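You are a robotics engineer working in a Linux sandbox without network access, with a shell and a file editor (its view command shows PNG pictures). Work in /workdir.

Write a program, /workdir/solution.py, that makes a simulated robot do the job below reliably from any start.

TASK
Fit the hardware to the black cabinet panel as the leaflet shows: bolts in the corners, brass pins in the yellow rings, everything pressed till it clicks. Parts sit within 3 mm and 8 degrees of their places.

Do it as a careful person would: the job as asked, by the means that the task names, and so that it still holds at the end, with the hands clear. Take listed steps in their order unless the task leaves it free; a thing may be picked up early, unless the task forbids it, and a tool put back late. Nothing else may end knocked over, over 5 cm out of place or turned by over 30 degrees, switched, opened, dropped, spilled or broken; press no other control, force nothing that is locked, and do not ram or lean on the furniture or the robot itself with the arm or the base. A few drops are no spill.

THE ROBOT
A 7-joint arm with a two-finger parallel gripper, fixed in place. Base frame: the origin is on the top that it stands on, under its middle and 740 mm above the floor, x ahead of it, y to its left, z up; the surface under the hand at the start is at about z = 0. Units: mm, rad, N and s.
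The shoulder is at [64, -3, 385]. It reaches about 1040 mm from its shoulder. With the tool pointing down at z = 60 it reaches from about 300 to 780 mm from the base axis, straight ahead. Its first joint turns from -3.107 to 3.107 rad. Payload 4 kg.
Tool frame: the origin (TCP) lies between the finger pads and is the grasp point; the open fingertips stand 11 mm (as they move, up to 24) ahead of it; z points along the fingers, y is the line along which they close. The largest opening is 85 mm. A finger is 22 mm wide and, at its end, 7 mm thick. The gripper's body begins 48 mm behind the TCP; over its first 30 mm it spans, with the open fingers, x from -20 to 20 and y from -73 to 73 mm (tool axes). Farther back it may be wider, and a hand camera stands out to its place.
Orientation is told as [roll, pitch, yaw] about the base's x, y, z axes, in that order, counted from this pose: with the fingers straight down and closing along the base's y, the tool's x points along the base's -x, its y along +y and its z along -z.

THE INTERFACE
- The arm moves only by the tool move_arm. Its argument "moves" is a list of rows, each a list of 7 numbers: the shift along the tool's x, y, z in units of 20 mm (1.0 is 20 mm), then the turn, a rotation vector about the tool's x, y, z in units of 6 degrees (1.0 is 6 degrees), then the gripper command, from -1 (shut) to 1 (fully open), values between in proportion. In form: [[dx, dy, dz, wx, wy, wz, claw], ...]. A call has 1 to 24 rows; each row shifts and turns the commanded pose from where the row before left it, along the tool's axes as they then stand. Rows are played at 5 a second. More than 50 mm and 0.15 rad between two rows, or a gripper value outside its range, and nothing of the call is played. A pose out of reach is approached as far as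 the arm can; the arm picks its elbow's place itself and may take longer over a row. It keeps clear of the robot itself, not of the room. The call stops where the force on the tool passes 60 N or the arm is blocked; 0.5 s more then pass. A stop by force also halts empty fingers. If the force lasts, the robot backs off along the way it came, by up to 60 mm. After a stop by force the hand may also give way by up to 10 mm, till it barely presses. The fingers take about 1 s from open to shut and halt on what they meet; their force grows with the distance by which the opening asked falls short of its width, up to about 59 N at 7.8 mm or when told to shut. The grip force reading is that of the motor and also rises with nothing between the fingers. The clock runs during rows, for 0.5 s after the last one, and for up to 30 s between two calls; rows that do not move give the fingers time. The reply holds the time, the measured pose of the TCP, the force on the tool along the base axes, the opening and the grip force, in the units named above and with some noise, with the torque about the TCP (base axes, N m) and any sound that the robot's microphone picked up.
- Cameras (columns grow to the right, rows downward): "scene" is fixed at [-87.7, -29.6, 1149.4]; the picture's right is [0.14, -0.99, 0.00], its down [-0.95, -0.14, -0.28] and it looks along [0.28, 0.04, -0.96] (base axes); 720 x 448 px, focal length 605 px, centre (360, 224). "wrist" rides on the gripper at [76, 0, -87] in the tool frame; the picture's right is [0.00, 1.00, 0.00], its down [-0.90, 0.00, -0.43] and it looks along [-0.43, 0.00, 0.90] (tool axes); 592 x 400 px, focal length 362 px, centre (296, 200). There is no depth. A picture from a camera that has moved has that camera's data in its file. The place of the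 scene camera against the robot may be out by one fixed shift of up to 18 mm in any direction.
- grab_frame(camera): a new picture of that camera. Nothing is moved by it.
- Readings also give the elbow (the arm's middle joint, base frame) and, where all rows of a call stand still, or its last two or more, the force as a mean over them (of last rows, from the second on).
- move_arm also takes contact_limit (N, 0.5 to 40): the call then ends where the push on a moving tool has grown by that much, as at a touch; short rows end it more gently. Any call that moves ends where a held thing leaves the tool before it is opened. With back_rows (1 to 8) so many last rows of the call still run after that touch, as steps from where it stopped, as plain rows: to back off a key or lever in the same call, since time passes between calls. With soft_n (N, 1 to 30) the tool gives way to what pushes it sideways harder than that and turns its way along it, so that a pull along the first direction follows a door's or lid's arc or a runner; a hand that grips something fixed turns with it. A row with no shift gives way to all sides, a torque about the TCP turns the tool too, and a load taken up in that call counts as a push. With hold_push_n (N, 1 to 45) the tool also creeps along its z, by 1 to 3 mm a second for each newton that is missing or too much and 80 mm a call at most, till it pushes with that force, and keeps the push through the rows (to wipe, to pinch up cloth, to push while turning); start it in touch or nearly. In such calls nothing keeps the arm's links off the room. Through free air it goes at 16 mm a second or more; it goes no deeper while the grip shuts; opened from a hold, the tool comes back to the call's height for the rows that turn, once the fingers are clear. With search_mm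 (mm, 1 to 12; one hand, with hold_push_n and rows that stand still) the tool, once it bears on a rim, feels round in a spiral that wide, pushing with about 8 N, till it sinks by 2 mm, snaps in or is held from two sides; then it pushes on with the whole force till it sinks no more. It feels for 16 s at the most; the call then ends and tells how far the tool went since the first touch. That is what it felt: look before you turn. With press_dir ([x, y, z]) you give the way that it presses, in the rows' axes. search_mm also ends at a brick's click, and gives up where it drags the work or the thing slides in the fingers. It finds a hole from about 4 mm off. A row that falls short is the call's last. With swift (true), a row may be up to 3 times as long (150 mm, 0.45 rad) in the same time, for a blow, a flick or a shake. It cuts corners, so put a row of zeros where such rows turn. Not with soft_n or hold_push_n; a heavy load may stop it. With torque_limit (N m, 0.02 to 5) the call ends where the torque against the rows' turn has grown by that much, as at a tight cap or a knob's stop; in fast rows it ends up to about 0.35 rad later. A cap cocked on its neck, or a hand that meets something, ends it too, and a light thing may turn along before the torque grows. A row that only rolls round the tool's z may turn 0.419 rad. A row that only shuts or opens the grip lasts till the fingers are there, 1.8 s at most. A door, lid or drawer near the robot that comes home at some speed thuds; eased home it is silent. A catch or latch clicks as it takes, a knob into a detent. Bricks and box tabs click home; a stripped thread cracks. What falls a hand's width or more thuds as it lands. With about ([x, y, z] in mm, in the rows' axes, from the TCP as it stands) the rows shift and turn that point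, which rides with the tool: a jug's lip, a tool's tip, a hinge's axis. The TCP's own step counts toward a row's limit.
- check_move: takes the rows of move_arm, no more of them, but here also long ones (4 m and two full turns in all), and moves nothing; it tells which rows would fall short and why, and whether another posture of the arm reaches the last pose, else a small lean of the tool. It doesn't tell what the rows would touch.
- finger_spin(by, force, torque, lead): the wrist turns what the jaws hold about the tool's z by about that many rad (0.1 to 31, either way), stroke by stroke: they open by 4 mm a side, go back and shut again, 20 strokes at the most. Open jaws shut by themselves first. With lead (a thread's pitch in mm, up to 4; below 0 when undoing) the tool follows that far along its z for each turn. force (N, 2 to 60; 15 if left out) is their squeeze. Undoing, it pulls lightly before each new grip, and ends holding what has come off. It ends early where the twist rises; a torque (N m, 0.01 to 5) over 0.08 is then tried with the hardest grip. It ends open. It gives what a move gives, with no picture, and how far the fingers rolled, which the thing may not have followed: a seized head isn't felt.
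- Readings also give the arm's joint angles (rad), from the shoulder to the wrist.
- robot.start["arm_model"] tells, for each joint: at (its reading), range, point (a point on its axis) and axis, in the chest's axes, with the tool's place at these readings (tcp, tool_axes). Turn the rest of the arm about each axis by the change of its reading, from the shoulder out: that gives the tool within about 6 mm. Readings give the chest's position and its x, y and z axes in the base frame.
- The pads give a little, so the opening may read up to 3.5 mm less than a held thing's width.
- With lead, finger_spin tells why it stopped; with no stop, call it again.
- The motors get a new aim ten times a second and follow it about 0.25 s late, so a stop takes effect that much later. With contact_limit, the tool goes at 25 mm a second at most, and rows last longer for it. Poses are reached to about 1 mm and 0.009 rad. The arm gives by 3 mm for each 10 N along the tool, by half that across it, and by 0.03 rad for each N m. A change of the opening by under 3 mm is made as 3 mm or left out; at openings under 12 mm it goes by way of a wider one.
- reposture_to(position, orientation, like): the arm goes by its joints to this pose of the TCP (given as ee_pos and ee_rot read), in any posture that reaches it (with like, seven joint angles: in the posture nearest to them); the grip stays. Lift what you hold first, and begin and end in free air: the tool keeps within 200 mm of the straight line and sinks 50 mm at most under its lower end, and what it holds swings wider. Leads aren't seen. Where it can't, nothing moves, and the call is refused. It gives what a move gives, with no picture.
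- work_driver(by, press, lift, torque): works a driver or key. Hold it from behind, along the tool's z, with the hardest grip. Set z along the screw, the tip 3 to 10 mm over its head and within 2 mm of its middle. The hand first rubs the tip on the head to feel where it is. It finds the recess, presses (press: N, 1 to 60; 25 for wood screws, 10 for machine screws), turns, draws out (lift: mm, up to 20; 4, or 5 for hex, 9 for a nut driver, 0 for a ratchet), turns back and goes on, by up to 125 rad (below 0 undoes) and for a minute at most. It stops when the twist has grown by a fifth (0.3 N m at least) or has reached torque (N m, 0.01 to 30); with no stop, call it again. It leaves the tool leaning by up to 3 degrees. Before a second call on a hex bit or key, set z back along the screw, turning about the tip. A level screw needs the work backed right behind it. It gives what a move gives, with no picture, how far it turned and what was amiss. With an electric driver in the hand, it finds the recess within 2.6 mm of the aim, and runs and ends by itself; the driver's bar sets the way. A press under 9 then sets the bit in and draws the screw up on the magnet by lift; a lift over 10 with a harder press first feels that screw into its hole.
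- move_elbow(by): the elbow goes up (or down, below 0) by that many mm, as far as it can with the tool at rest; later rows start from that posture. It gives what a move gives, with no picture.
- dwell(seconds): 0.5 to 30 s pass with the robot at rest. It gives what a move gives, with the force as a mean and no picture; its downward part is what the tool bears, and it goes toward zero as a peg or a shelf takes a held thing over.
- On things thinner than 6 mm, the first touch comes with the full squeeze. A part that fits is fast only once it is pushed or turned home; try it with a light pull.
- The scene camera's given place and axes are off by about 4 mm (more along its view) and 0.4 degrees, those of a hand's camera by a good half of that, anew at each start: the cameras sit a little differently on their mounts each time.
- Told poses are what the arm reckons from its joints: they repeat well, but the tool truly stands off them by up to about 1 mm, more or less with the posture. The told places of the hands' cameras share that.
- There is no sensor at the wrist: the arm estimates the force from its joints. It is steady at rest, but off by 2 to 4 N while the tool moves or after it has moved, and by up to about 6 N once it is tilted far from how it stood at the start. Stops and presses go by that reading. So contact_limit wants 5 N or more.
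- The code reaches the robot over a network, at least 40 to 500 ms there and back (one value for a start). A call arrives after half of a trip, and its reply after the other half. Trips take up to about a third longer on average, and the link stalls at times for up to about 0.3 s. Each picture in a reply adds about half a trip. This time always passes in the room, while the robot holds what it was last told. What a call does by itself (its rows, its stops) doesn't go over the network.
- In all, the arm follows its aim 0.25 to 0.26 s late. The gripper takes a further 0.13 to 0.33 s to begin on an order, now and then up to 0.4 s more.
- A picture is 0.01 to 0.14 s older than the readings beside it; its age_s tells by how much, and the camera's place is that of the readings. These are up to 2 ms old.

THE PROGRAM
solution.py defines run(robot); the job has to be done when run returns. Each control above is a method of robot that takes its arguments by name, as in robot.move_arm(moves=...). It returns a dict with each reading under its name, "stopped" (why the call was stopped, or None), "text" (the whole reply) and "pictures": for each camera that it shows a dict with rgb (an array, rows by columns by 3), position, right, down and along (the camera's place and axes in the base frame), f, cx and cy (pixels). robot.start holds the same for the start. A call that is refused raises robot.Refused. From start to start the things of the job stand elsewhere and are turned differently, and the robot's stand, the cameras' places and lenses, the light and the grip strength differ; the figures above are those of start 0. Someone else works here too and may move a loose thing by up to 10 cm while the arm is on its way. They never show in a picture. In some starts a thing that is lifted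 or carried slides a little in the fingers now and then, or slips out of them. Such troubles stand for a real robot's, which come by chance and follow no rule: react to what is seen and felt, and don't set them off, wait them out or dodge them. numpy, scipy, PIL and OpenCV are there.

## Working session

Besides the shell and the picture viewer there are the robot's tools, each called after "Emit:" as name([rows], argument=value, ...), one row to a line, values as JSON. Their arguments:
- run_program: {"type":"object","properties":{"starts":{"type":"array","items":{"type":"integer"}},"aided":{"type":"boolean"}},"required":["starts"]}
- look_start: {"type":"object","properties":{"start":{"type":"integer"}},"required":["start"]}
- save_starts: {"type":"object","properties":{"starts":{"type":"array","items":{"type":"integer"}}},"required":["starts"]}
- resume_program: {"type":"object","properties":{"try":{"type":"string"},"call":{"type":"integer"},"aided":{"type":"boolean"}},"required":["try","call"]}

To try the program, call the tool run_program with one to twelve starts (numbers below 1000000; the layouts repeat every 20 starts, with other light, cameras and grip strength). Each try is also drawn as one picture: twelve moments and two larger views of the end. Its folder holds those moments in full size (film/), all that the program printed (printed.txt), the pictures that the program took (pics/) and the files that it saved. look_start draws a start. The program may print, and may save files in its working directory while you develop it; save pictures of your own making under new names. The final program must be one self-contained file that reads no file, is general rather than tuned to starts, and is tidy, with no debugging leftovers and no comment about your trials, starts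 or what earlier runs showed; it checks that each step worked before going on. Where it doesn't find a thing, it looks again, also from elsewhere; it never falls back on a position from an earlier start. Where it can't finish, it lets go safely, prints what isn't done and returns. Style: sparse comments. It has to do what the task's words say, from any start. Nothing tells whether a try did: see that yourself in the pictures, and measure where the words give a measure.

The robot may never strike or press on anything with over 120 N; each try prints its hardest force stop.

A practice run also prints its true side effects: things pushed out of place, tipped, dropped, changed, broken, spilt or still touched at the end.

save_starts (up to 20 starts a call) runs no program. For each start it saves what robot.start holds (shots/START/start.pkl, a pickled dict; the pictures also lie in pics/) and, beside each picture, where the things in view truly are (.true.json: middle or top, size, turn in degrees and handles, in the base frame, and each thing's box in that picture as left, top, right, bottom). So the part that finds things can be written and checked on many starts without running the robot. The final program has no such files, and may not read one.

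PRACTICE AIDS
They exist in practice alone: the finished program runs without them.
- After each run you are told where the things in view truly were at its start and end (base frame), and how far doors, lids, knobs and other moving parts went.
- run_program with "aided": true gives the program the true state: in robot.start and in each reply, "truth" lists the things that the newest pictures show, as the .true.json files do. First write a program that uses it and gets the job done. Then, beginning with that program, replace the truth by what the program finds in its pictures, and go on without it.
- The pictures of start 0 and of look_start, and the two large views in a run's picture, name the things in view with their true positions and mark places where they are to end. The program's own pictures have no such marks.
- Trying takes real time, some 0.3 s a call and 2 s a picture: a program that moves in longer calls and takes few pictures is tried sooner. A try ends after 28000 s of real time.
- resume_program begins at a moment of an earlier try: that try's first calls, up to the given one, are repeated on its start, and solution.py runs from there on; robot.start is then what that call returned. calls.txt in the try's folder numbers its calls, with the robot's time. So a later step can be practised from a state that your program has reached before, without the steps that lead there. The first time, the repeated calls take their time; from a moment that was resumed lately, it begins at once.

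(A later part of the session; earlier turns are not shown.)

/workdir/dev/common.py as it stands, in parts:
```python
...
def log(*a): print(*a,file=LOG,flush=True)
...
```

Emit:
run_program(starts=[261,262,265,266,269,270,275,278], aided=true)

```text
start 261: the program ran to its end; ended at 1826 s after 1101 calls; force stops 1, the hardest at 61 N; side effects: none; picture: runs/023_start261/film.png
truly, at the start (base frame, mm): wooden dowel middle [641.0, 137.0, 19.0], turned 5.0 degrees; wooden dowel middle [505.0, 266.0, 19.0], turned -49.0 degrees; brass shelf pin middle [633.0, -64.0, 5.0], turned -94.0 degrees; back panel clip middle [505.0, 15.0, 22.0], turned 120.0 degrees; back panel clip middle [486.0, 48.0, 31.0], turned -135.0 degrees; cross plate middle [18.0, -244.0, 27.0], turned -135.0 degrees; cross plate middle [-72.0, -264.0, 17.0], turned 169.0 degrees; door hinge middle [-132.0, -358.0, 11.0], turned 25.0 degrees; door hinge middle [-15.0, -453.0, 19.0], turned -69.0 degrees; hinge cover middle [186.0, -412.0, 32.0], turned -135.0 degrees; hinge cover middle [115.0, -483.0, 32.0], turned -135.0 degrees; wall hanger middle [655.0, 35.0, 29.0], turned 126.0 degrees; hanger cover middle [569.0, -4.0, 25.0], turned -135.0 degrees; hardware leaflet middle [475.0, -380.0, 133.0], turned -134.0 degrees; cabinet panel middle [318.0, -148.0, 24.0], turned -135.0 degrees; hardware kit board middle [301.0, -131.0, 15.0], turned -135.0 degrees
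truly, at the end (base frame, mm): wooden dowel middle [199.0, -296.0, 36.0], turned 86.0 degrees; connecting bolt middle [235.0, -333.0, 45.0], turned 135.0 degrees; brass shelf pin middle [365.0, -195.0, 36.0], turned -13.0 degrees; brass shelf pin middle [253.0, -83.0, 36.0], turned 165.0 degrees; back panel clip middle [349.0, -257.0, 37.0], turned -135.0 degrees; back panel clip middle [465.0, -140.0, 37.0], turned -135.0 degrees; cross plate middle [339.0, 4.0, 33.0], turned 45.0 degrees; cross plate middle [166.0, -169.0, 33.0], turned -135.0 degrees; door hinge middle [146.0, -149.0, 43.0], turned -135.0 degrees; door hinge middle [318.0, 24.0, 43.0], turned -135.0 degrees; hinge cover middle [339.0, 4.0, 56.0], turned -135.0 degrees; hinge cover middle [166.0, -169.0, 56.0], turned -135.0 degrees; wall hanger middle [285.0, -306.0, 37.0], turned -135.0 degrees; hanger cover middle [269.0, -291.0, 43.0], turned -135.0 degrees; cabinet panel middle [318.0, -148.0, 24.0], turned -135.0 degrees; hardware leaflet middle [475.0, -380.0, 133.0], turned -134.0 degrees
dowel: the part has slipped out
All parts are fitted.

start 262: the program ran to its end; ended at 5693 s after 3131 calls; force stops 4, the hardest at 88 N; side effects: none; picture: runs/023_start262/film.png
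truly, at the start (base frame, mm): wooden dowel middle [322.0, 447.0, 19.0], turned 50.0 degrees; wooden dowel middle [181.0, 125.0, 19.0], turned -41.0 degrees; brass shelf pin middle [488.0, 315.0, 5.0], turned -65.0 degrees; back panel clip middle [310.0, 335.0, 31.0], turned -90.0 degrees; back panel clip middle [360.0, 252.0, 22.0], turned -23.0 degrees; cross plate middle [143.0, -442.0, 10.0], turned -51.0 degrees; cross plate middle [133.0, -355.0, 17.0], turned -161.0 degrees; door hinge middle [323.0, -298.0, 26.0], turned -64.0 degrees; door hinge middle [289.0, -427.0, 21.0], turned -153.0 degrees; hinge cover middle [423.0, -260.0, 32.0], turned -90.0 degrees; hinge cover middle [423.0, -360.0, 32.0], turned -90.0 degrees; wall hanger middle [460.0, 435.0, 29.0], turned 11.0 degrees; hanger cover middle [405.0, 300.0, 25.0], turned -90.0 degrees; hardware leaflet middle [606.0, 104.0, 133.0], turned -88.0 degrees; cabinet panel middle [330.0, 20.0, 24.0], turned -90.0 degrees; hardware kit board middle [305.0, 20.0, 15.0], turned -90.0 degrees
truly, at the end (base frame, mm): wooden dowel middle [291.0, -169.0, 37.0], turned -41.0 degrees; connecting bolt middle [239.0, -169.0, 45.0], turned 122.0 degrees; brass shelf pin middle [238.0, 20.0, 36.0], turned 167.0 degrees; back panel clip middle [429.0, 130.0, 37.0], turned -90.0 degrees; back panel clip middle [429.0, -35.0, 37.0], turned -90.0 degrees; cross plate middle [238.0, 142.0, 33.0], turned 90.0 degrees; cross plate middle [238.0, -102.0, 33.0], turned -90.0 degrees; door hinge middle [209.0, -102.0, 43.0], turned -90.0 degrees; door hinge middle [358.0, 8.0, 46.0], turned -76.0 degrees; hinge cover middle [238.0, -102.0, 56.0], turned -90.0 degrees; hinge cover middle [238.0, 142.0, 56.0], turned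 90.0 degrees; hanger cover middle [397.0, -115.0, 43.0], turned -90.0 degrees; cabinet panel middle [331.0, 20.0, 24.0], turned -90.0 degrees; hardware kit board middle [305.0, 20.0, 15.0], turned -90.0 degrees; hardware leaflet middle [606.0, 104.0, 133.0], turned -88.0 degrees
hinge: the part is not where it was
hinge cover: the part does not go in
hinge cover: the part does not go in
hinge cover: the fingers met something
hinge cover: the part is not where it was
hinge cover: the part has moved
hinge cover: the fingers did not find the part
hinge cover: the part has slipped out
hinge: the part has moved
hinge: the part sits badly in the fingers
hinge: the arm did not arrive
hinge: the part is not where it was
hinge: the part is not where it was
hinge cover: the fingers did not find the part
hinge cover: the fingers did not find the part
hinge cover: the part does not go in
hinge cover: the fingers met something
hinge cover: the part has moved
hinge cover: the part has moved
hinge cover: the fingers met something
hinge cover: the part has moved
hinge cover: the fingers met something
hinge cover: the part has moved
hinge cover: the part has moved
hinge cover: the part has slipped out
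All parts are fitted.

start 265: the program ran to its end; ended at 1779 s after 1135 calls; force stops 1, the hardest at 60 N; side effects: none; picture: runs/023_start265/film.png
truly, at the start (base frame, mm): wooden dowel middle [313.0, 505.0, 19.0], turned -15.0 degrees; wooden dowel middle [438.0, 443.0, 19.0], turned -11.0 degrees; wooden dowel middle [312.0, 294.0, 19.0], turned -57.0 degrees; brass shelf pin middle [459.0, 349.0, 20.0], turned -101.0 degrees; back panel clip middle [310.0, 385.0, 31.0], turned -90.0 degrees; back panel clip middle [349.0, 373.0, 22.0], turned -101.0 degrees; cross plate middle [185.0, -210.0, 27.0], turned -90.0 degrees; cross plate middle [145.0, -323.0, 25.0], turned 83.0 degrees; door hinge middle [263.0, -207.0, 26.0], turned -173.0 degrees; door hinge middle [276.0, -371.0, 20.0], turned 21.0 degrees; hinge cover middle [423.0, -210.0, 32.0], turned -90.0 degrees; hinge cover middle [423.0, -310.0, 32.0], turned -90.0 degrees; wall hanger middle [415.0, 499.0, 29.0], turned -98.0 degrees; hanger cover middle [405.0, 350.0, 25.0], turned -90.0 degrees; hardware leaflet middle [608.0, 83.0, 133.0], turned -90.0 degrees; cabinet panel middle [330.0, 70.0, 24.0], turned -90.0 degrees
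truly, at the end (base frame, mm): wooden dowel middle [350.0, 259.0, 36.0], turned -87.0 degrees; wooden dowel middle [290.0, 259.0, 36.0], turned 45.0 degrees; connecting bolt middle [238.0, 259.0, 46.0], turned 16.0 degrees; connecting bolt middle [402.0, 258.0, 45.0], turned -30.0 degrees; brass shelf pin middle [396.0, 70.0, 36.0], turned 30.0 degrees; back panel clip middle [428.0, 180.0, 37.0], turned 90.0 degrees; back panel clip middle [428.0, 15.0, 37.0], turned -90.0 degrees; cross plate middle [237.0, 192.0, 33.0], turned 90.0 degrees; cross plate middle [237.0, -52.0, 33.0], turned 90.0 degrees; door hinge middle [208.0, 192.0, 43.0], turned -90.0 degrees; door hinge middle [208.0, -52.0, 43.0], turned -90.0 degrees; hinge cover middle [237.0, -52.0, 56.0], turned -90.0 degrees; hinge cover middle [237.0, 192.0, 56.0], turned -90.0 degrees; wall hanger middle [418.0, -65.0, 37.0], turned -90.0 degrees; hanger cover middle [396.0, -65.0, 43.0], turned -90.0 degrees; cabinet panel middle [330.0, 70.0, 24.0], turned -90.0 degrees
All parts are fitted.

start 266: the program ran to its end; ended at 1787 s after 1199 calls; force stops 2, the hardest at 61 N; side effects: none; picture: runs/023_start266/film.png
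truly, at the start (base frame, mm): wooden dowel middle [659.0, 128.0, 19.0], turned -86.0 degrees; wooden dowel middle [645.0, 107.0, 19.0], turned -6.0 degrees; wooden dowel middle [549.0, 46.0, 19.0], turned -147.0 degrees; connecting bolt middle [537.0, 191.0, 39.0], turned -135.0 degrees; connecting bolt middle [506.0, 159.0, 39.0], turned -135.0 degrees; connecting bolt middle [474.0, 127.0, 39.0], turned -135.0 degrees; connecting bolt middle [442.0, 95.0, 39.0], turned -135.0 degrees; brass shelf pin middle [614.0, 119.0, 20.0], turned -72.0 degrees; back panel clip middle [527.0, 88.0, 31.0], turned -135.0 degrees; back panel clip middle [486.0, 48.0, 31.0], turned -135.0 degrees; cross plate middle [18.0, -244.0, 27.0], turned -135.0 degrees; cross plate middle [-110.0, -284.0, 10.0], turned 69.0 degrees; door hinge middle [100.0, -326.0, 28.0], turned -135.0 degrees; door hinge middle [-17.0, -364.0, 26.0], turned -93.0 degrees; hinge cover middle [186.0, -412.0, 32.0], turned -135.0 degrees; hinge cover middle [115.0, -483.0, 32.0], turned -135.0 degrees
truly, at the end (base frame, mm): wooden dowel middle [157.0, -254.0, 35.0], turned -85.0 degrees; wooden dowel middle [199.0, -297.0, 36.0], turned 89.0 degrees; wooden dowel middle [466.0, -30.0, 36.0], turned -3.0 degrees; wooden dowel middle [424.0, 13.0, 36.0], turned -166.0 degrees; connecting bolt middle [120.0, -218.0, 45.0], turned 134.0 degrees; connecting bolt middle [236.0, -334.0, 45.0], turned -76.0 degrees; connecting bolt middle [387.0, 50.0, 45.0], turned 135.0 degrees; connecting bolt middle [503.0, -66.0, 45.0], turned 105.0 degrees; brass shelf pin middle [253.0, -83.0, 36.0], turned -48.0 degrees; brass shelf pin middle [365.0, -196.0, 36.0], turned 15.0 degrees; back panel clip middle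 [349.0, -257.0, 37.0], turned -135.0 degrees; back panel clip middle [466.0, -141.0, 37.0], turned -135.0 degrees; cross plate middle [166.0, -170.0, 33.0], turned -135.0 degrees; cross plate middle [339.0, 3.0, 33.0], turned -135.0 degrees; door hinge middle [318.0, 23.0, 43.0], turned -135.0 degrees; door hinge middle [146.0, -149.0, 43.0], turned -135.0 degrees
plate: the fingers did not find the part
All parts are fitted.

start 269: the program did not end by itself; ended at 83 s after 65 calls; force stops 0; side effects: none; picture: runs/023_start269/film.png
truly, at the start (base frame, mm): wooden dowel middle [187.0, 618.0, 4.0], turned 89.0 degrees; wooden dowel middle [132.0, 578.0, 4.0], turned 167.0 degrees; wooden dowel middle [364.0, 401.0, 19.0], turned -53.0 degrees; wooden dowel middle [430.0, 387.0, 19.0], turned -91.0 degrees; back panel clip middle [350.0, 482.0, 22.0], turned 83.0 degrees; back panel clip middle [310.0, 428.0, 31.0], turned -90.0 degrees; cross plate middle [180.0, -286.0, 10.0], turned 5.0 degrees; cross plate middle [132.0, -206.0, 17.0], turned -167.0 degrees; door hinge middle [301.0, -110.0, 28.0], turned -90.0 degrees; hinge cover middle [423.0, -110.0, 32.0], turned -90.0 degrees; wall hanger middle [488.0, 603.0, 18.0], turned -37.0 degrees; hanger cover middle [405.0, 450.0, 25.0], turned -90.0 degrees; hardware leaflet middle [591.0, 89.0, 133.0], turned -90.0 degrees; cabinet panel middle [330.0, 170.0, 24.0], turned -90.0 degrees; hardware kit board middle [305.0, 170.0, 15.0], turned -90.0 degrees
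truly, at the end (base frame, mm): wooden dowel middle [187.0, 618.0, 4.0], turned 89.0 degrees; wooden dowel middle [132.0, 578.0, 4.0], turned 167.0 degrees; wooden dowel middle [364.0, 401.0, 19.0], turned -53.0 degrees; wooden dowel middle [430.0, 387.0, 19.0], turned -91.0 degrees; back panel clip middle [350.0, 482.0, 22.0], turned 83.0 degrees; back panel clip middle [310.0, 428.0, 31.0], turned -90.0 degrees; cross plate middle [180.0, -286.0, 10.0], turned 5.0 degrees; cross plate middle [132.0, -206.0, 17.0], turned -167.0 degrees; door hinge middle [301.0, -110.0, 28.0], turned -90.0 degrees; door hinge middle [272.0, -186.0, 26.0], turned 94.0 degrees; hinge cover middle [423.0, -110.0, 32.0], turned -90.0 degrees; hinge cover middle [423.0, -210.0, 32.0], turned -90.0 degrees; wall hanger middle [488.0, 603.0, 18.0], turned -37.0 degrees; hanger cover middle [405.0, 450.0, 25.0], turned -90.0 degrees; cabinet panel middle [330.0, 170.0, 24.0], turned -90.0 degrees; hardware kit board middle [305.0, 170.0, 15.0], turned -90.0 degrees

start 270: the program ran to its end; ended at 1987 s after 1175 calls; force stops 1, the hardest at 60 N; side effects: none; picture: runs/023_start270/film.png
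truly, at the start (base frame, mm): wooden dowel middle [285.0, 272.0, 19.0], turned -55.0 degrees; wooden dowel middle [224.0, 308.0, 19.0], turned -150.0 degrees; wooden dowel middle [388.0, 124.0, 19.0], turned -91.0 degrees; connecting bolt middle [245.0, 265.0, 39.0], turned -90.0 degrees; connecting bolt middle [245.0, 220.0, 39.0], turned -90.0 degrees; connecting bolt middle [245.0, 175.0, 39.0], turned -90.0 degrees; connecting bolt middle [245.0, 130.0, 39.0], turned -90.0 degrees; brass shelf pin middle [268.0, 300.0, 20.0], turned 90.0 degrees; brass shelf pin middle [354.0, 254.0, 20.0], turned -136.0 degrees; back panel clip middle [310.0, 185.0, 31.0], turned -90.0 degrees; back panel clip middle [310.0, 128.0, 31.0], turned -90.0 degrees; cross plate middle [93.0, -522.0, 10.0], turned -137.0 degrees; cross plate middle [227.0, -601.0, 10.0], turned -35.0 degrees; door hinge middle [301.0, -410.0, 28.0], turned -90.0 degrees; door hinge middle [301.0, -510.0, 28.0], turned -90.0 degrees; hinge cover middle [423.0, -410.0, 32.0], turned -90.0 degrees
truly, at the end (base frame, mm): wooden dowel middle [290.0, -319.0, 36.0], turned -75.0 degrees; wooden dowel middle [350.0, -319.0, 36.0], turned 135.0 degrees; connecting bolt middle [402.0, 59.0, 45.0], turned -149.0 degrees; connecting bolt middle [238.0, -319.0, 45.0], turned 150.0 degrees; connecting bolt middle [402.0, -319.0, 45.0], turned -165.0 degrees; back panel clip middle [428.0, -20.0, 37.0], turned -90.0 degrees; cross plate middle [237.0, -8.0, 33.0], turned -90.0 degrees; cross plate middle [237.0, -252.0, 33.0], turned -90.0 degrees; door hinge middle [208.0, -252.0, 43.0], turned -90.0 degrees; hinge cover middle [237.0, -8.0, 56.0], turned -90.0 degrees; hinge cover middle [237.0, -252.0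, 56.0], turned 90.0 degrees; wall hanger middle [418.0, -265.0, 37.0], turned -90.0 degrees; hanger cover middle [396.0, -265.0, 43.0], turned -90.0 degrees; cabinet panel middle [330.0, -130.0, 24.0], turned -90.0 degrees; hardware leaflet middle [599.0, -148.0, 133.0], turned -89.0 degrees; hardware kit board middle [305.0, -130.0, 15.0], turned -90.0 degrees
dowel: there is no free way
All parts are fitted.

start 275: the program ran to its end; ended at 2647 s after 1630 calls; force stops 1, the hardest at 60 N; side effects: none; picture: runs/023_start275/film.png
truly, at the start (base frame, mm): wooden dowel middle [273.0, 573.0, 19.0], turned -46.0 degrees; wooden dowel middle [449.0, 501.0, 19.0], turned 59.0 degrees; wooden dowel middle [314.0, 395.0, 19.0], turned 56.0 degrees; wooden dowel middle [428.0, 407.0, 19.0], turned -11.0 degrees; connecting bolt middle [245.0, 565.0, 39.0], turned -90.0 degrees; connecting bolt middle [245.0, 520.0, 39.0], turned -90.0 degrees; connecting bolt middle [245.0, 475.0, 39.0], turned -90.0 degrees; connecting bolt middle [245.0, 430.0, 39.0], turned -90.0 degrees; brass shelf pin middle [216.0, 629.0, 5.0], turned 31.0 degrees; brass shelf pin middle [411.0, 519.0, 20.0], turned -21.0 degrees; back panel clip middle [310.0, 485.0, 31.0], turned -90.0 degrees; back panel clip middle [353.0, 435.0, 22.0], turned -69.0 degrees; cross plate middle [135.0, -240.0, 17.0], turned 108.0 degrees; cross plate middle [193.0, -275.0, 17.0], turned 114.0 degrees; door hinge middle [301.0, -210.0, 28.0], turned -90.0 degrees; hinge cover middle [423.0, -210.0, 32.0], turned -90.0 degrees
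truly, at the end (base frame, mm): wooden dowel middle [291.0, -18.0, 36.0], turned -61.0 degrees; connecting bolt middle [403.0, 360.0, 45.0], turned -30.0 degrees; connecting bolt middle [239.0, -18.0, 45.0], turned -135.0 degrees; brass shelf pin middle [238.0, 171.0, 36.0], turned -119.0 degrees; back panel clip middle [429.0, 281.0, 37.0], turned -90.0 degrees; back panel clip middle [429.0, 116.0, 37.0], turned -90.0 degrees; cross plate middle [238.0, 49.0, 33.0], turned 90.0 degrees; cross plate middle [238.0, 293.0, 33.0], turned 90.0 degrees; door hinge middle [209.0, 49.0, 43.0], turned -90.0 degrees; door hinge middle [209.0, 293.0, 43.0], turned -90.0 degrees; hinge cover middle [238.0, 293.0, 56.0], turned 90.0 degrees; hinge cover middle [238.0, 49.0, 56.0], turned -90.0 degrees; cabinet panel middle [331.0, 171.0, 24.0], turned -90.0 degrees; hardware kit board middle [305.0, 171.0, 15.0], turned -90.0 degrees; hardware leaflet middle [592.0, 171.0, 133.0], turned -91.0 degrees
dowel: the arm did not arrive
dowel: the part has moved
plate: the fingers did not find the part
plate: the fingers did not find the part
plate: the fingers did not find the part
plate: the fingers did not find the part
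plate: the fingers did not find the part
plate: the fingers did not find the part
plate: the fingers did not find the part
hanger: the part has shifted in the fingers
All parts are fitted.

start 278: the program ran to its end; ended at 2662 s after 1493 calls; force stops 2, the hardest at 60 N; side effects: none; picture: runs/023_start278/film.png
truly, at the start (base frame, mm): wooden dowel middle [373.0, 576.0, 19.0], turned 74.0 degrees; wooden dowel middle [354.0, 519.0, 19.0], turned -80.0 degrees; wooden dowel middle [378.0, 390.0, 19.0], turned 20.0 degrees; wooden dowel middle [185.0, 430.0, 30.0], turned -90.0 degrees; connecting bolt middle [245.0, 565.0, 39.0], turned -90.0 degrees; connecting bolt middle [245.0, 520.0, 39.0], turned -90.0 degrees; connecting bolt middle [245.0, 475.0, 39.0], turned -90.0 degrees; connecting bolt middle [245.0, 430.0, 39.0], turned -90.0 degrees; brass shelf pin middle [453.0, 500.0, 20.0], turned -28.0 degrees; brass shelf pin middle [463.0, 592.0, 20.0], turned -36.0 degrees; back panel clip middle [310.0, 485.0, 31.0], turned -90.0 degrees; back panel clip middle [342.0, 432.0, 22.0], turned -23.0 degrees; cross plate middle [294.0, -292.0, 10.0], turned 25.0 degrees; door hinge middle [94.0, -224.0, 11.0], turned -22.0 degrees; door hinge middle [307.0, -165.0, 26.0], turned -92.0 degrees; hinge cover middle [423.0, -110.0, 32.0], turned -90.0 degrees
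truly, at the end (base frame, mm): wooden dowel middle [351.0, -18.0, 36.0], turned -150.0 degrees; wooden dowel middle [291.0, -18.0, 37.0], turned -15.0 degrees; wooden dowel middle [350.0, 360.0, 36.0], turned -91.0 degrees; wooden dowel middle [290.0, 360.0, 36.0], turned -74.0 degrees; connecting bolt middle [238.0, 360.0, 46.0], turned -148.0 degrees; connecting bolt middle [239.0, -18.0, 45.0], turned -164.0 degrees; connecting bolt middle [402.0, 360.0, 45.0], turned -151.0 degrees; connecting bolt middle [403.0, -18.0, 45.0], turned 150.0 degrees; brass shelf pin middle [237.0, 171.0, 36.0], turned 61.0 degrees; brass shelf pin middle [396.0, 171.0, 36.0], turned 179.0 degrees; back panel clip middle [428.0, 281.0, 37.0], turned 90.0 degrees; back panel clip middle [428.0, 116.0, 37.0], turned -90.0 degrees; cross plate middle [237.0, 293.0, 33.0], turned 90.0 degrees; cross plate middle [238.0, 49.0, 33.0], turned 90.0 degrees; door hinge middle [208.0, 48.0, 43.0], turned -90.0 degrees; door hinge middle [208.0, 293.0, 43.0], turned -90.0 degrees
pin: the part has slipped out
clip: the fingers did not find the part
plate: the part has slipped out
plate: the part has slipped out
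plate: the part has slipped out
plate: the arm did not arrive
All parts are fitted.
```

```bash
cd /workdir; cat runs/023_start269/printed.txt | tail -12 | cut -c1-200; tail -5 runs/023_start269/log.txt | cut -c1-250; tail -3 runs/023_start269/calls.txt | cut -c1-200; ls runs/023_start269 | tail -8
```

```text
   reposture [ 1.9  0.7  1.2  2.3 -0.4  0.6 -1.2] [ 1.1  0.5 -0.0  2.2  0.7  0.7 -2.4]
===== dowel [-189.0  -40.0] 29.7
   reposture [-0.1  0.9  0.4  1.4  0.0  1.1 -2.2] [-0.4  0.9 -0.0  1.4  0.4  1.2 -2.5]
   reposture [ 1.5  1.1 -0.4  0.9  0.8  1.4 -2.2] [ 1.6  1.1 -0.0  0.9  0.4  1.3 -2.1]
   reposture [ 0.2  0.6  0.5  2.3  0.1  0.6 -2.1] [-0.2  0.6 -0.0  2.3  0.5  0.7 -2.5]
63 80.7 s grab_frame
64 82.7 s move_arm
65 82.8 s grab_frame
c023.pkl
calls.txt
film
film.png
log.txt
pics
printed.txt
solution.py
```

```bash
cd /workdir && cat > dev/lg.sh <<'E'
#!/bin/sh
# lg.sh RUNGLOB FROM-PATTERN N [width]
f=$(ls -d /workdir/runs/$1 | tail -1)/log.txt
grep -v '    push\|^slack\|^gripped\|reposture' $f | sed -n "/$2/,\$p" | head -$3 | sed 's/  */ /g' | cut -c1-${4:-150}
E
chmod +x dev/lg.sh; dev/lg.sh '023_start262' '===== hinge \[-122' 60
```

```text
===== hinge [-122.0 -93.0] 1354.4
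plan hinge [318.4 -7.1 25.7] 3.3 inf
plan hinge [447.1 -40.5 21.6] 2.3 inf
locate hinge [447.1 -40.5 21.6] 0.62 -> True [447.3 -40.3 22.0] 0.65 tilt 17 views 120 121
plan hinge [447.3 -40.3 22.0] 2.5 inf
pick hinge w 18/27 lean -37 cost 1.8 seen 0.63 of 0.65 moved [-0.6 -0.4 -0.1] 0.2 deg c122
inhand 0.25>0.59 [ 0.9 -0.4 0.4] [-0.2 -0.2 -0.3] truth [0.4 2.9 0.6] tilt 1 yaw 0 c123
poke short 0.0 lean -20 [ 0.1 -0.8 8.5] 0.008 [-2.0 2.0 -0.0]
entered to 0.4
stands hinge 0.21 [2.7 0.4 2.7] tilt 1.8 truth [ 1.0 0.6 -1.7] tilt 16 yaw 0 c124
stands hinge 0.25 [-1.4 -0.9 7.1] tilt 4.6 truth [0.0 0.6 0.3] tilt 14 yaw 0 c125
locate hinge [-122.4 -122.2 43.4] 0.65 -> False [-122.4 -122.2 43.4] 0.65 tilt 0 views 127 128
TROUBLE the part is not where it was
found [('hinge', [-183, 38, 89], np.float64(0.26))]
locate hinge [-183.1 38.1 89.4] 0.26 -> False [-183.1 38.1 89.4] 0.26 tilt 87 views 133 134
found []
found [('hinge', [73, 120, 89], np.float64(0.24))]
locate hinge [ 73.0 120.0 88.5] 0.24 -> False [ 73.0 120.0 88.5] 0.24 tilt 74 views 153 154
found [('hinge', [36, 104, 88], np.float64(0.23))]
locate hinge [ 36.4 104.4 87.9] 0.23 -> False [ 36.4 104.4 87.9] 0.23 tilt 100 views 155 156
found [('hinge', [64, 125, 62], np.float64(0.2))]
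locate hinge [ 64.1 124.6 62.0] 0.20 -> False [ 64.1 124.6 62.0] 0.20 tilt 104 views 157 158
found [('hinge', [590, -142, 53], np.float64(0.35))]
locate hinge [ 590.3 -142.3 53.3] 0.35 -> False [ 590.3 -142.3 53.3] 0.35 tilt 101 views 193 194
found [('hinge', [-595, 54, 31], np.float64(0.32))]
locate hinge [-594.6 54.2 31.4] 0.32 -> False [-594.6 54.2 31.4] 0.32 tilt 100 views 195 196
found [('hinge', [596, -174, 29], np.float64(0.3))]
locate hinge [ 596.0 -173.5 28.9] 0.30 -> False [ 596.0 -173.5 28.9] 0.30 tilt 72 views 197 198
missing ['hinge']
locate hinge [318.4 -7.1 25.7] 0.70 -> True [318.6 -7.1 25.7] 0.64 tilt 5 views 199 200
plan hinge [318.6 -7.1 25.7] 3.3 inf
pick hinge w 18/27 lean -25 cost 3.1 seen 0.63 of 0.64 moved [ 0.2 -0.2 -0.0] 0.4 deg c201
inhand 0.43>0.59 [-0.7 -0.1 0.3] [-0.0 1.4 0.0] truth [1.2 2.2 0.3] tilt 2 yaw 0 c202
 ! 1947.9 [-121.9 -93.5 85.0] [-2.0 1.0 35.0] ['heard: snap']
poke short 0.0 lean -21 [ 0.0 0.3 14.7] 0.004 [-2.0 1.0 35.0]
stands hinge 0.63 [-0.4 0.4 15.3] tilt 2.8 truth [1.0 0.6 0.3] tilt 0 yaw 0 c203
stands hinge 0.69 [-0.3 0.7 15.4] tilt 2.6 truth [1.0 0.6 0.3] tilt 0 yaw 0 c204
===== hinge [122.0 -93.0] 1968.9
found []
found [('hinge', [596, -175, 29], np.float64(0.3))]
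locate hinge [ 595.8 -174.8 29.1] 0.30 -> False [ 595.8 -174.8 29.1] 0.30 tilt 72 views 258 259
found [('hinge', [-92, 105, 87], np.float64(0.27))]
locate hinge [-91.9 104.7 87.4] 0.27 -> False [-91.9 104.7 87.4] 0.27 tilt 96 views 260 261
found [('hinge', [-591, -245, 30], np.float64(0.26))]
locate hinge [-590.9 -245.0 29.9] 0.26 -> False [-590.9 -245.0 29.9] 0.26 tilt 67 views 262 263
missing ['hinge']
===== hinge cover [-122.0 -93.0] 2284.0
plan hinge cover [380.2 93.4 31.4] 2.2 inf
plan hinge cover [280.1 92.9 31.7] 2.1 inf
locate hinge cover [280.1 92.9 31.7] 0.53 -> True [280.3 93.7 31.3] 0.66 tilt 1 views 264 265
plan hinge cover [280.3 93.7 31.3] 2.2 inf
pick hinge cover w 17/26 lean -10 cost 1.9 seen 0.70 of 0.66 moved [-0.1 -0.6 0.0] 0.1 deg c266
inhand 0.63>0.75 [ 0.5 -0.1 0.1] [-0.0 2.1 0.0] truth [ 0.7 1.0 -0.1] tilt 1 yaw 0 c267
poke short 0.0 lean -12 [ 0.5 -0.5 10.9] 0.002 [-3.0 -3.0 48.0]
blocked at 10.0
poke short 0.0 lean -12 [-0.1 0.4 10.5] 0.001 [-2.0 -0.0 16.0]
blocked at 10.4
poke short 0.0 lean -12 [-0.5 0.4 10.5] 0.009 [-5.0 1.0 17.0]
blocked at 10.4
inhand 0.40>0.50 [ 1.7 -0.1 -0.9] [ 0.0 -1.7 0.0] truth [ 0.7 -1.6 4.0] tilt 2 yaw 0 c268
```

```bash
cd /workdir && dev/lg.sh '023_start262' '===== check' 400 | grep -v '^found\|^poke\|^plan\|^inhand\|^blocked' | cut -c1-125 | sed -n '14,62p'
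```

```text
stands clip 0.66 [-0.2 0.3 0.7] tilt 0.7 truth [1.2 1.4 0.5] tilt 0 yaw 0 c497
stands clip 0.72 [-0.1 0.4 0.5] tilt 0.4 truth [1.2 0.2 0.5] tilt 0 yaw 0 c498
stands plate 0.67 [0.1 1.1 2.1] tilt 1.3 truth [ 1.1 0.2 -0.2] tilt 0 yaw 0 c500
stands hinge cover 0.80 [-0.9 -0.8 2.2] tilt 3.2 truth [1.1 1.4 0.7] tilt 0 yaw 179 c496
stands hanger cover 0.89 [-0.1 0.4 2.0] tilt 0.8 truth [ 1.2 0.2 -0.9] tilt 0 yaw 0 c499
===== hinge [122.0 -93.0] 3859.4
locate hinge [10.0 3.8 44.1] 0.41 -> True [ 9.4 3.8 44.0] 0.37 tilt 5 views 502 503
pick hinge w 18/27 lean -15 cost 1.6 seen 0.10 of 0.37 moved [-0.8 -0.1 0.1] 1.0 deg c504
TROUBLE the part has moved
locate hinge [ 9.4 3.8 44.0] 0.37 -> True [ 5.2 25.2 44.0] 0.46 tilt 5 views 505 506
pick hinge w 18/27 lean -25 cost 3.0 seen 0.29 of 0.46 moved [-0.6 -1.5 0.3] 0.7 deg c507
TROUBLE the part sits badly in the fingers
locate hinge [-0.1 20.4 63.5] 0.46 -> True [-0.4 19.6 49.5] 0.49 tilt 3 views 510 511
TROUBLE the arm did not arrive
locate hinge [-0.4 19.6 49.5] 0.49 -> False [-0.4 19.6 49.5] 0.49 tilt 3 views 512 513
TROUBLE the part is not where it was
locate hinge cover [-5.8 85.7 44.4] 0.29 -> False [-5.8 85.7 44.4] 0.29 tilt 27 views 518 519
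locate hinge cover [ 6.0 84.0 54.2] 0.26 -> False [ 6.0 84.0 54.2] 0.26 tilt 84 views 520 521
locate hinge cover [ 6.0 89.0 53.8] 0.21 -> False [ 6.0 89.0 53.8] 0.21 tilt 101 views 540 541
locate hinge cover [11.1 76.6 50.9] 0.26 -> False [11.1 76.6 50.9] 0.26 tilt 80 views 576 577
locate hinge cover [17.8 83.7 47.7] 0.24 -> False [17.8 83.7 47.7] 0.24 tilt 50 views 578 579
missing ['hinge cover']
locate hinge [124.9 -75.6 87.4] 0.74 -> False [124.9 -75.6 87.4] 0.74 tilt 117 views 580 581
TROUBLE the part is not where it was
locate hinge cover [ 3.2 91.3 49.3] 0.45 -> False [ 3.2 91.3 49.3] 0.45 tilt 101 views 586 587
locate hinge [-3.5 26.9 90.0] 0.29 -> False [-3.5 26.9 90.0] 0.29 tilt 101 views 588 589
locate hinge [-2.1 12.8 89.5] 0.32 -> False [-2.1 12.8 89.5] 0.32 tilt 71 views 590 591
locate hinge [ 4.0 49.0 65.8] 0.40 -> True [ 4.9 101.9 55.0] 0.44 tilt 15 views 592 595
locate hinge cover [17.8 83.8 47.3] 0.25 -> False [17.8 83.8 47.3] 0.25 tilt 49 views 648 649
missing ['hinge cover']
locate hinge [ 4.9 101.9 55.0] 0.44 -> True [ 5.0 102.0 55.4] 0.42 tilt 15 views 650 651
pick hinge w 18/27 lean -20 cost 1.3 seen 0.56 of 0.42 moved [ 0.4 0.1 -0.1] 0.2 deg c652
locate hinge [-69.5 18.0 45.5] 0.42 -> True [-68.5 20.7 50.3] 0.62 tilt 16 views 654 655
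pick hinge w 18/27 lean -41 cost 2.5 seen 0.63 of 0.62 moved [ 0.6 -0.3 -1.0] 0.3 deg c656
 ! 4721.9 [122.7 -84.5 66.8] [-1.0 0.0 32.0] ['heard: snap']
entered to 0.2
stands hinge 0.52 [-0.1 -0.2 0.5] tilt 1.2 truth [1.0 1.4 0.3] tilt 0 yaw 0 c658
===== hinge cover [122.0 -93.0] 4725.4
missing []
locate hinge cover [ 85.7 164.9 4.2] 0.80 -> True [ 86.2 164.1 5.5] 0.78 tilt 1 views 677 678
pick hinge cover w 17/22 lean 20 cost 7.8 seen 0.74 of 0.78 moved [0.1 0.2 0.2] 0.2 deg c679
 ! 4839.3 [ 83.5 161.2 35.0] [-1.0 0.0 0.0] ['stopped in row 1: the held thing left the tool; the commanded pose is now the m
empty 4840.9 [ 83.2 161.3 34.9] err [-0.3 0.1 -0.1] 0.001 F [-1.3 -0.0 -1.2] gap 22.8 0.1 
TROUBLE the fingers did not find the part
locate hinge cover [ 86.2 164.1 5.5] 0.78 -> True [ 77.6 174.5 9.6] 0.88 tilt 29 views 680 681
pick hinge cover w 34/43 lean 19 cost 2.8 seen 0.69 of 0.88 moved [ 0.2 -0.1 -0.3] 1.6 deg c682
empty 4882.5 [ 82.4 163.8 33.3] err [0.5 0.9 1.9] 0.003 F [-1.8 -1.3 -1.9] gap 42.4 0.1 
TROUBLE the fingers did not find the part
locate hinge cover [ 77.6 174.5 9.6] 0.88 -> True [ 62.7 173.3 4.4] 0.81 tilt 0 views 683 684
```

```bash
cd /workdir && ls runs/023_start262/film; dev/lg.sh '023_start262' '===== hinge cover \[-122' 400 | grep -v '^found\|^poke\|^plan\|^inhand\|^blocked' | grep 'snap\|pop\|=====\|stands hinge\|pick hinge w\|88 N' | cut -c1-135 | head -24; python - <<'E'
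from PIL import Image
import glob
f=sorted(glob.glob('/workdir/runs/023_start262/film/*'))[-1]; im=Image.open(f); print(f,im.size); im.thumbnail((900,900)); im.save('/tmp/a.png')
E
```

```text
00_0s.png
01_109s.png
02_235s.png
03_574s.png
04_978s.png
05_1347s.png
06_2054s.png
07_2664s.png
08_3293s.png
09_4049s.png
10_4732s.png
11_5693s.png
===== hinge cover [-122.0 -93.0] 2284.0
 ! 2596.2 [-121.5 -84.3 82.3] [-1.0 2.0 -0.0] ['stopped in row 1: the force on the tool passed its limit at 88 N (the readings are from
 ! 2605.5 [-121.5 -86.6 74.1] [-2.0 1.0 -2.0] ['heard: pop']
 ! 3676.2 [-121.4 -87.8 81.3] [-2.0 -1.0 17.0] ['heard: snap']
stands hinge cover 0.79 [ 0.3 -0.3 0.2] tilt 0.8 truth [1.1 1.4 0.7] tilt 0 yaw 179 c485
===== hanger [135.0 66.0] 3679.7
 ! 3721.8 [136.3 66.6 63.7] [ 3.0 -1.0 23.0] ['heard: snap']
===== hanger cover [135.0 66.0] 3725.7
 ! 3772.5 [135.5 66.1 58.9] [-2.0 -2.0 25.0] ['heard: snap']
===== check 3776.0
stands hinge cover 0.80 [-0.9 -0.8 2.2] tilt 3.2 truth [1.1 1.4 0.7] tilt 0 yaw 179 c496
===== hinge [122.0 -93.0] 3859.4
pick hinge w 18/27 lean -15 cost 1.6 seen 0.10 of 0.37 moved [-0.8 -0.1 0.1] 1.0 deg c504
pick hinge w 18/27 lean -25 cost 3.0 seen 0.29 of 0.46 moved [-0.6 -1.5 0.3] 0.7 deg c507
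pick hinge w 18/27 lean -20 cost 1.3 seen 0.56 of 0.42 moved [ 0.4 0.1 -0.1] 0.2 deg c652
pick hinge w 18/27 lean -41 cost 2.5 seen 0.63 of 0.62 moved [ 0.6 -0.3 -1.0] 0.3 deg c656
 ! 4721.9 [122.7 -84.5 66.8] [-1.0 0.0 32.0] ['heard: snap']
stands hinge 0.52 [-0.1 -0.2 0.5] tilt 1.2 truth [1.0 1.4 0.3] tilt 0 yaw 0 c658
===== hinge cover [122.0 -93.0] 4725.4
 ! 5686.6 [122.2 -87.8 79.9] [ 0.0 3.0 23.0] ['heard: snap']
stands hinge cover 0.70 [-0.1 0.8 1.2] tilt 0.6 truth [1.1 1.2 0.7] tilt 0 yaw 0 c767
/workdir/runs/023_start262/film/11_5693s.png (640, 400)
```

View /tmp/a.png

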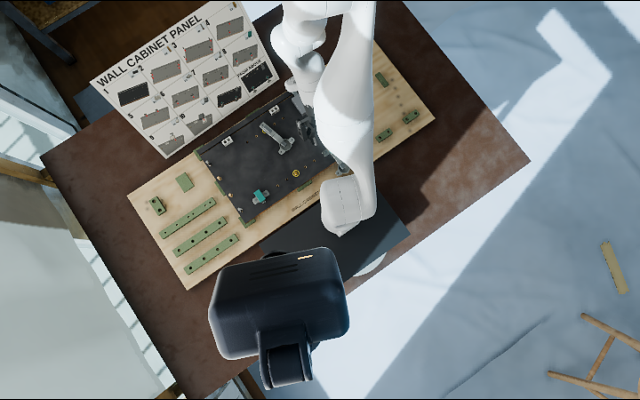

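```bash
cd /workdir; ls; ls src dev; wc -l src/*; cat mk.sh; free -m
```

```text
dev
mk.sh
pics
runs
shots
solution.py
src
src_v1
src_v2
start0
dev:
base0.py
both.sh
common.py
data.py
edit.py
hand0.py
heights.py
lg.sh
lib.py
m1.py
m2.py
model1.py
ov.py
pk.py
shapefit.py
sheet.py
snaps.py
survey0.py
survey1.py
t_crop.py
t_dbg.py
t_dowel.py
t_false.py
t_fp.py
t_geom.py
t_hand.py
t_home.py
t_kin.py
t_list.py
t_map.py
t_panel.py
t_plan.py
t_ring.py
t_search.py
t_shove.py
tab.py
tab2.py
truth.pkl
x1.py
x2.py

src:
a_head.py
b_kin.py
c_solid.py
d_view.py
e_panel.py
f_shape.py
g_kinds.py
h_arm.py
i_find.py
j_bench.py
k_grasp.py
l_work.py
m_job.py
    85 src/a_head.py
    63 src/b_kin.py
    67 src/c_solid.py
    90 src/d_view.py
   127 src/e_panel.py
   150 src/f_shape.py
   131 src/g_kinds.py
   197 src/h_arm.py
   341 src/i_find.py
   189 src/j_bench.py
   280 src/k_grasp.py
   263 src/l_work.py
   148 src/m_job.py
  2131 total
#!/bin/sh
cd /workdir && cat src/[a-z]_*.py "$@" > solution.py
               total        used        free      shared  buff/cache   available
Mem:            3984         372        3082          13         766        3611
Swap:              0           0           0
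```

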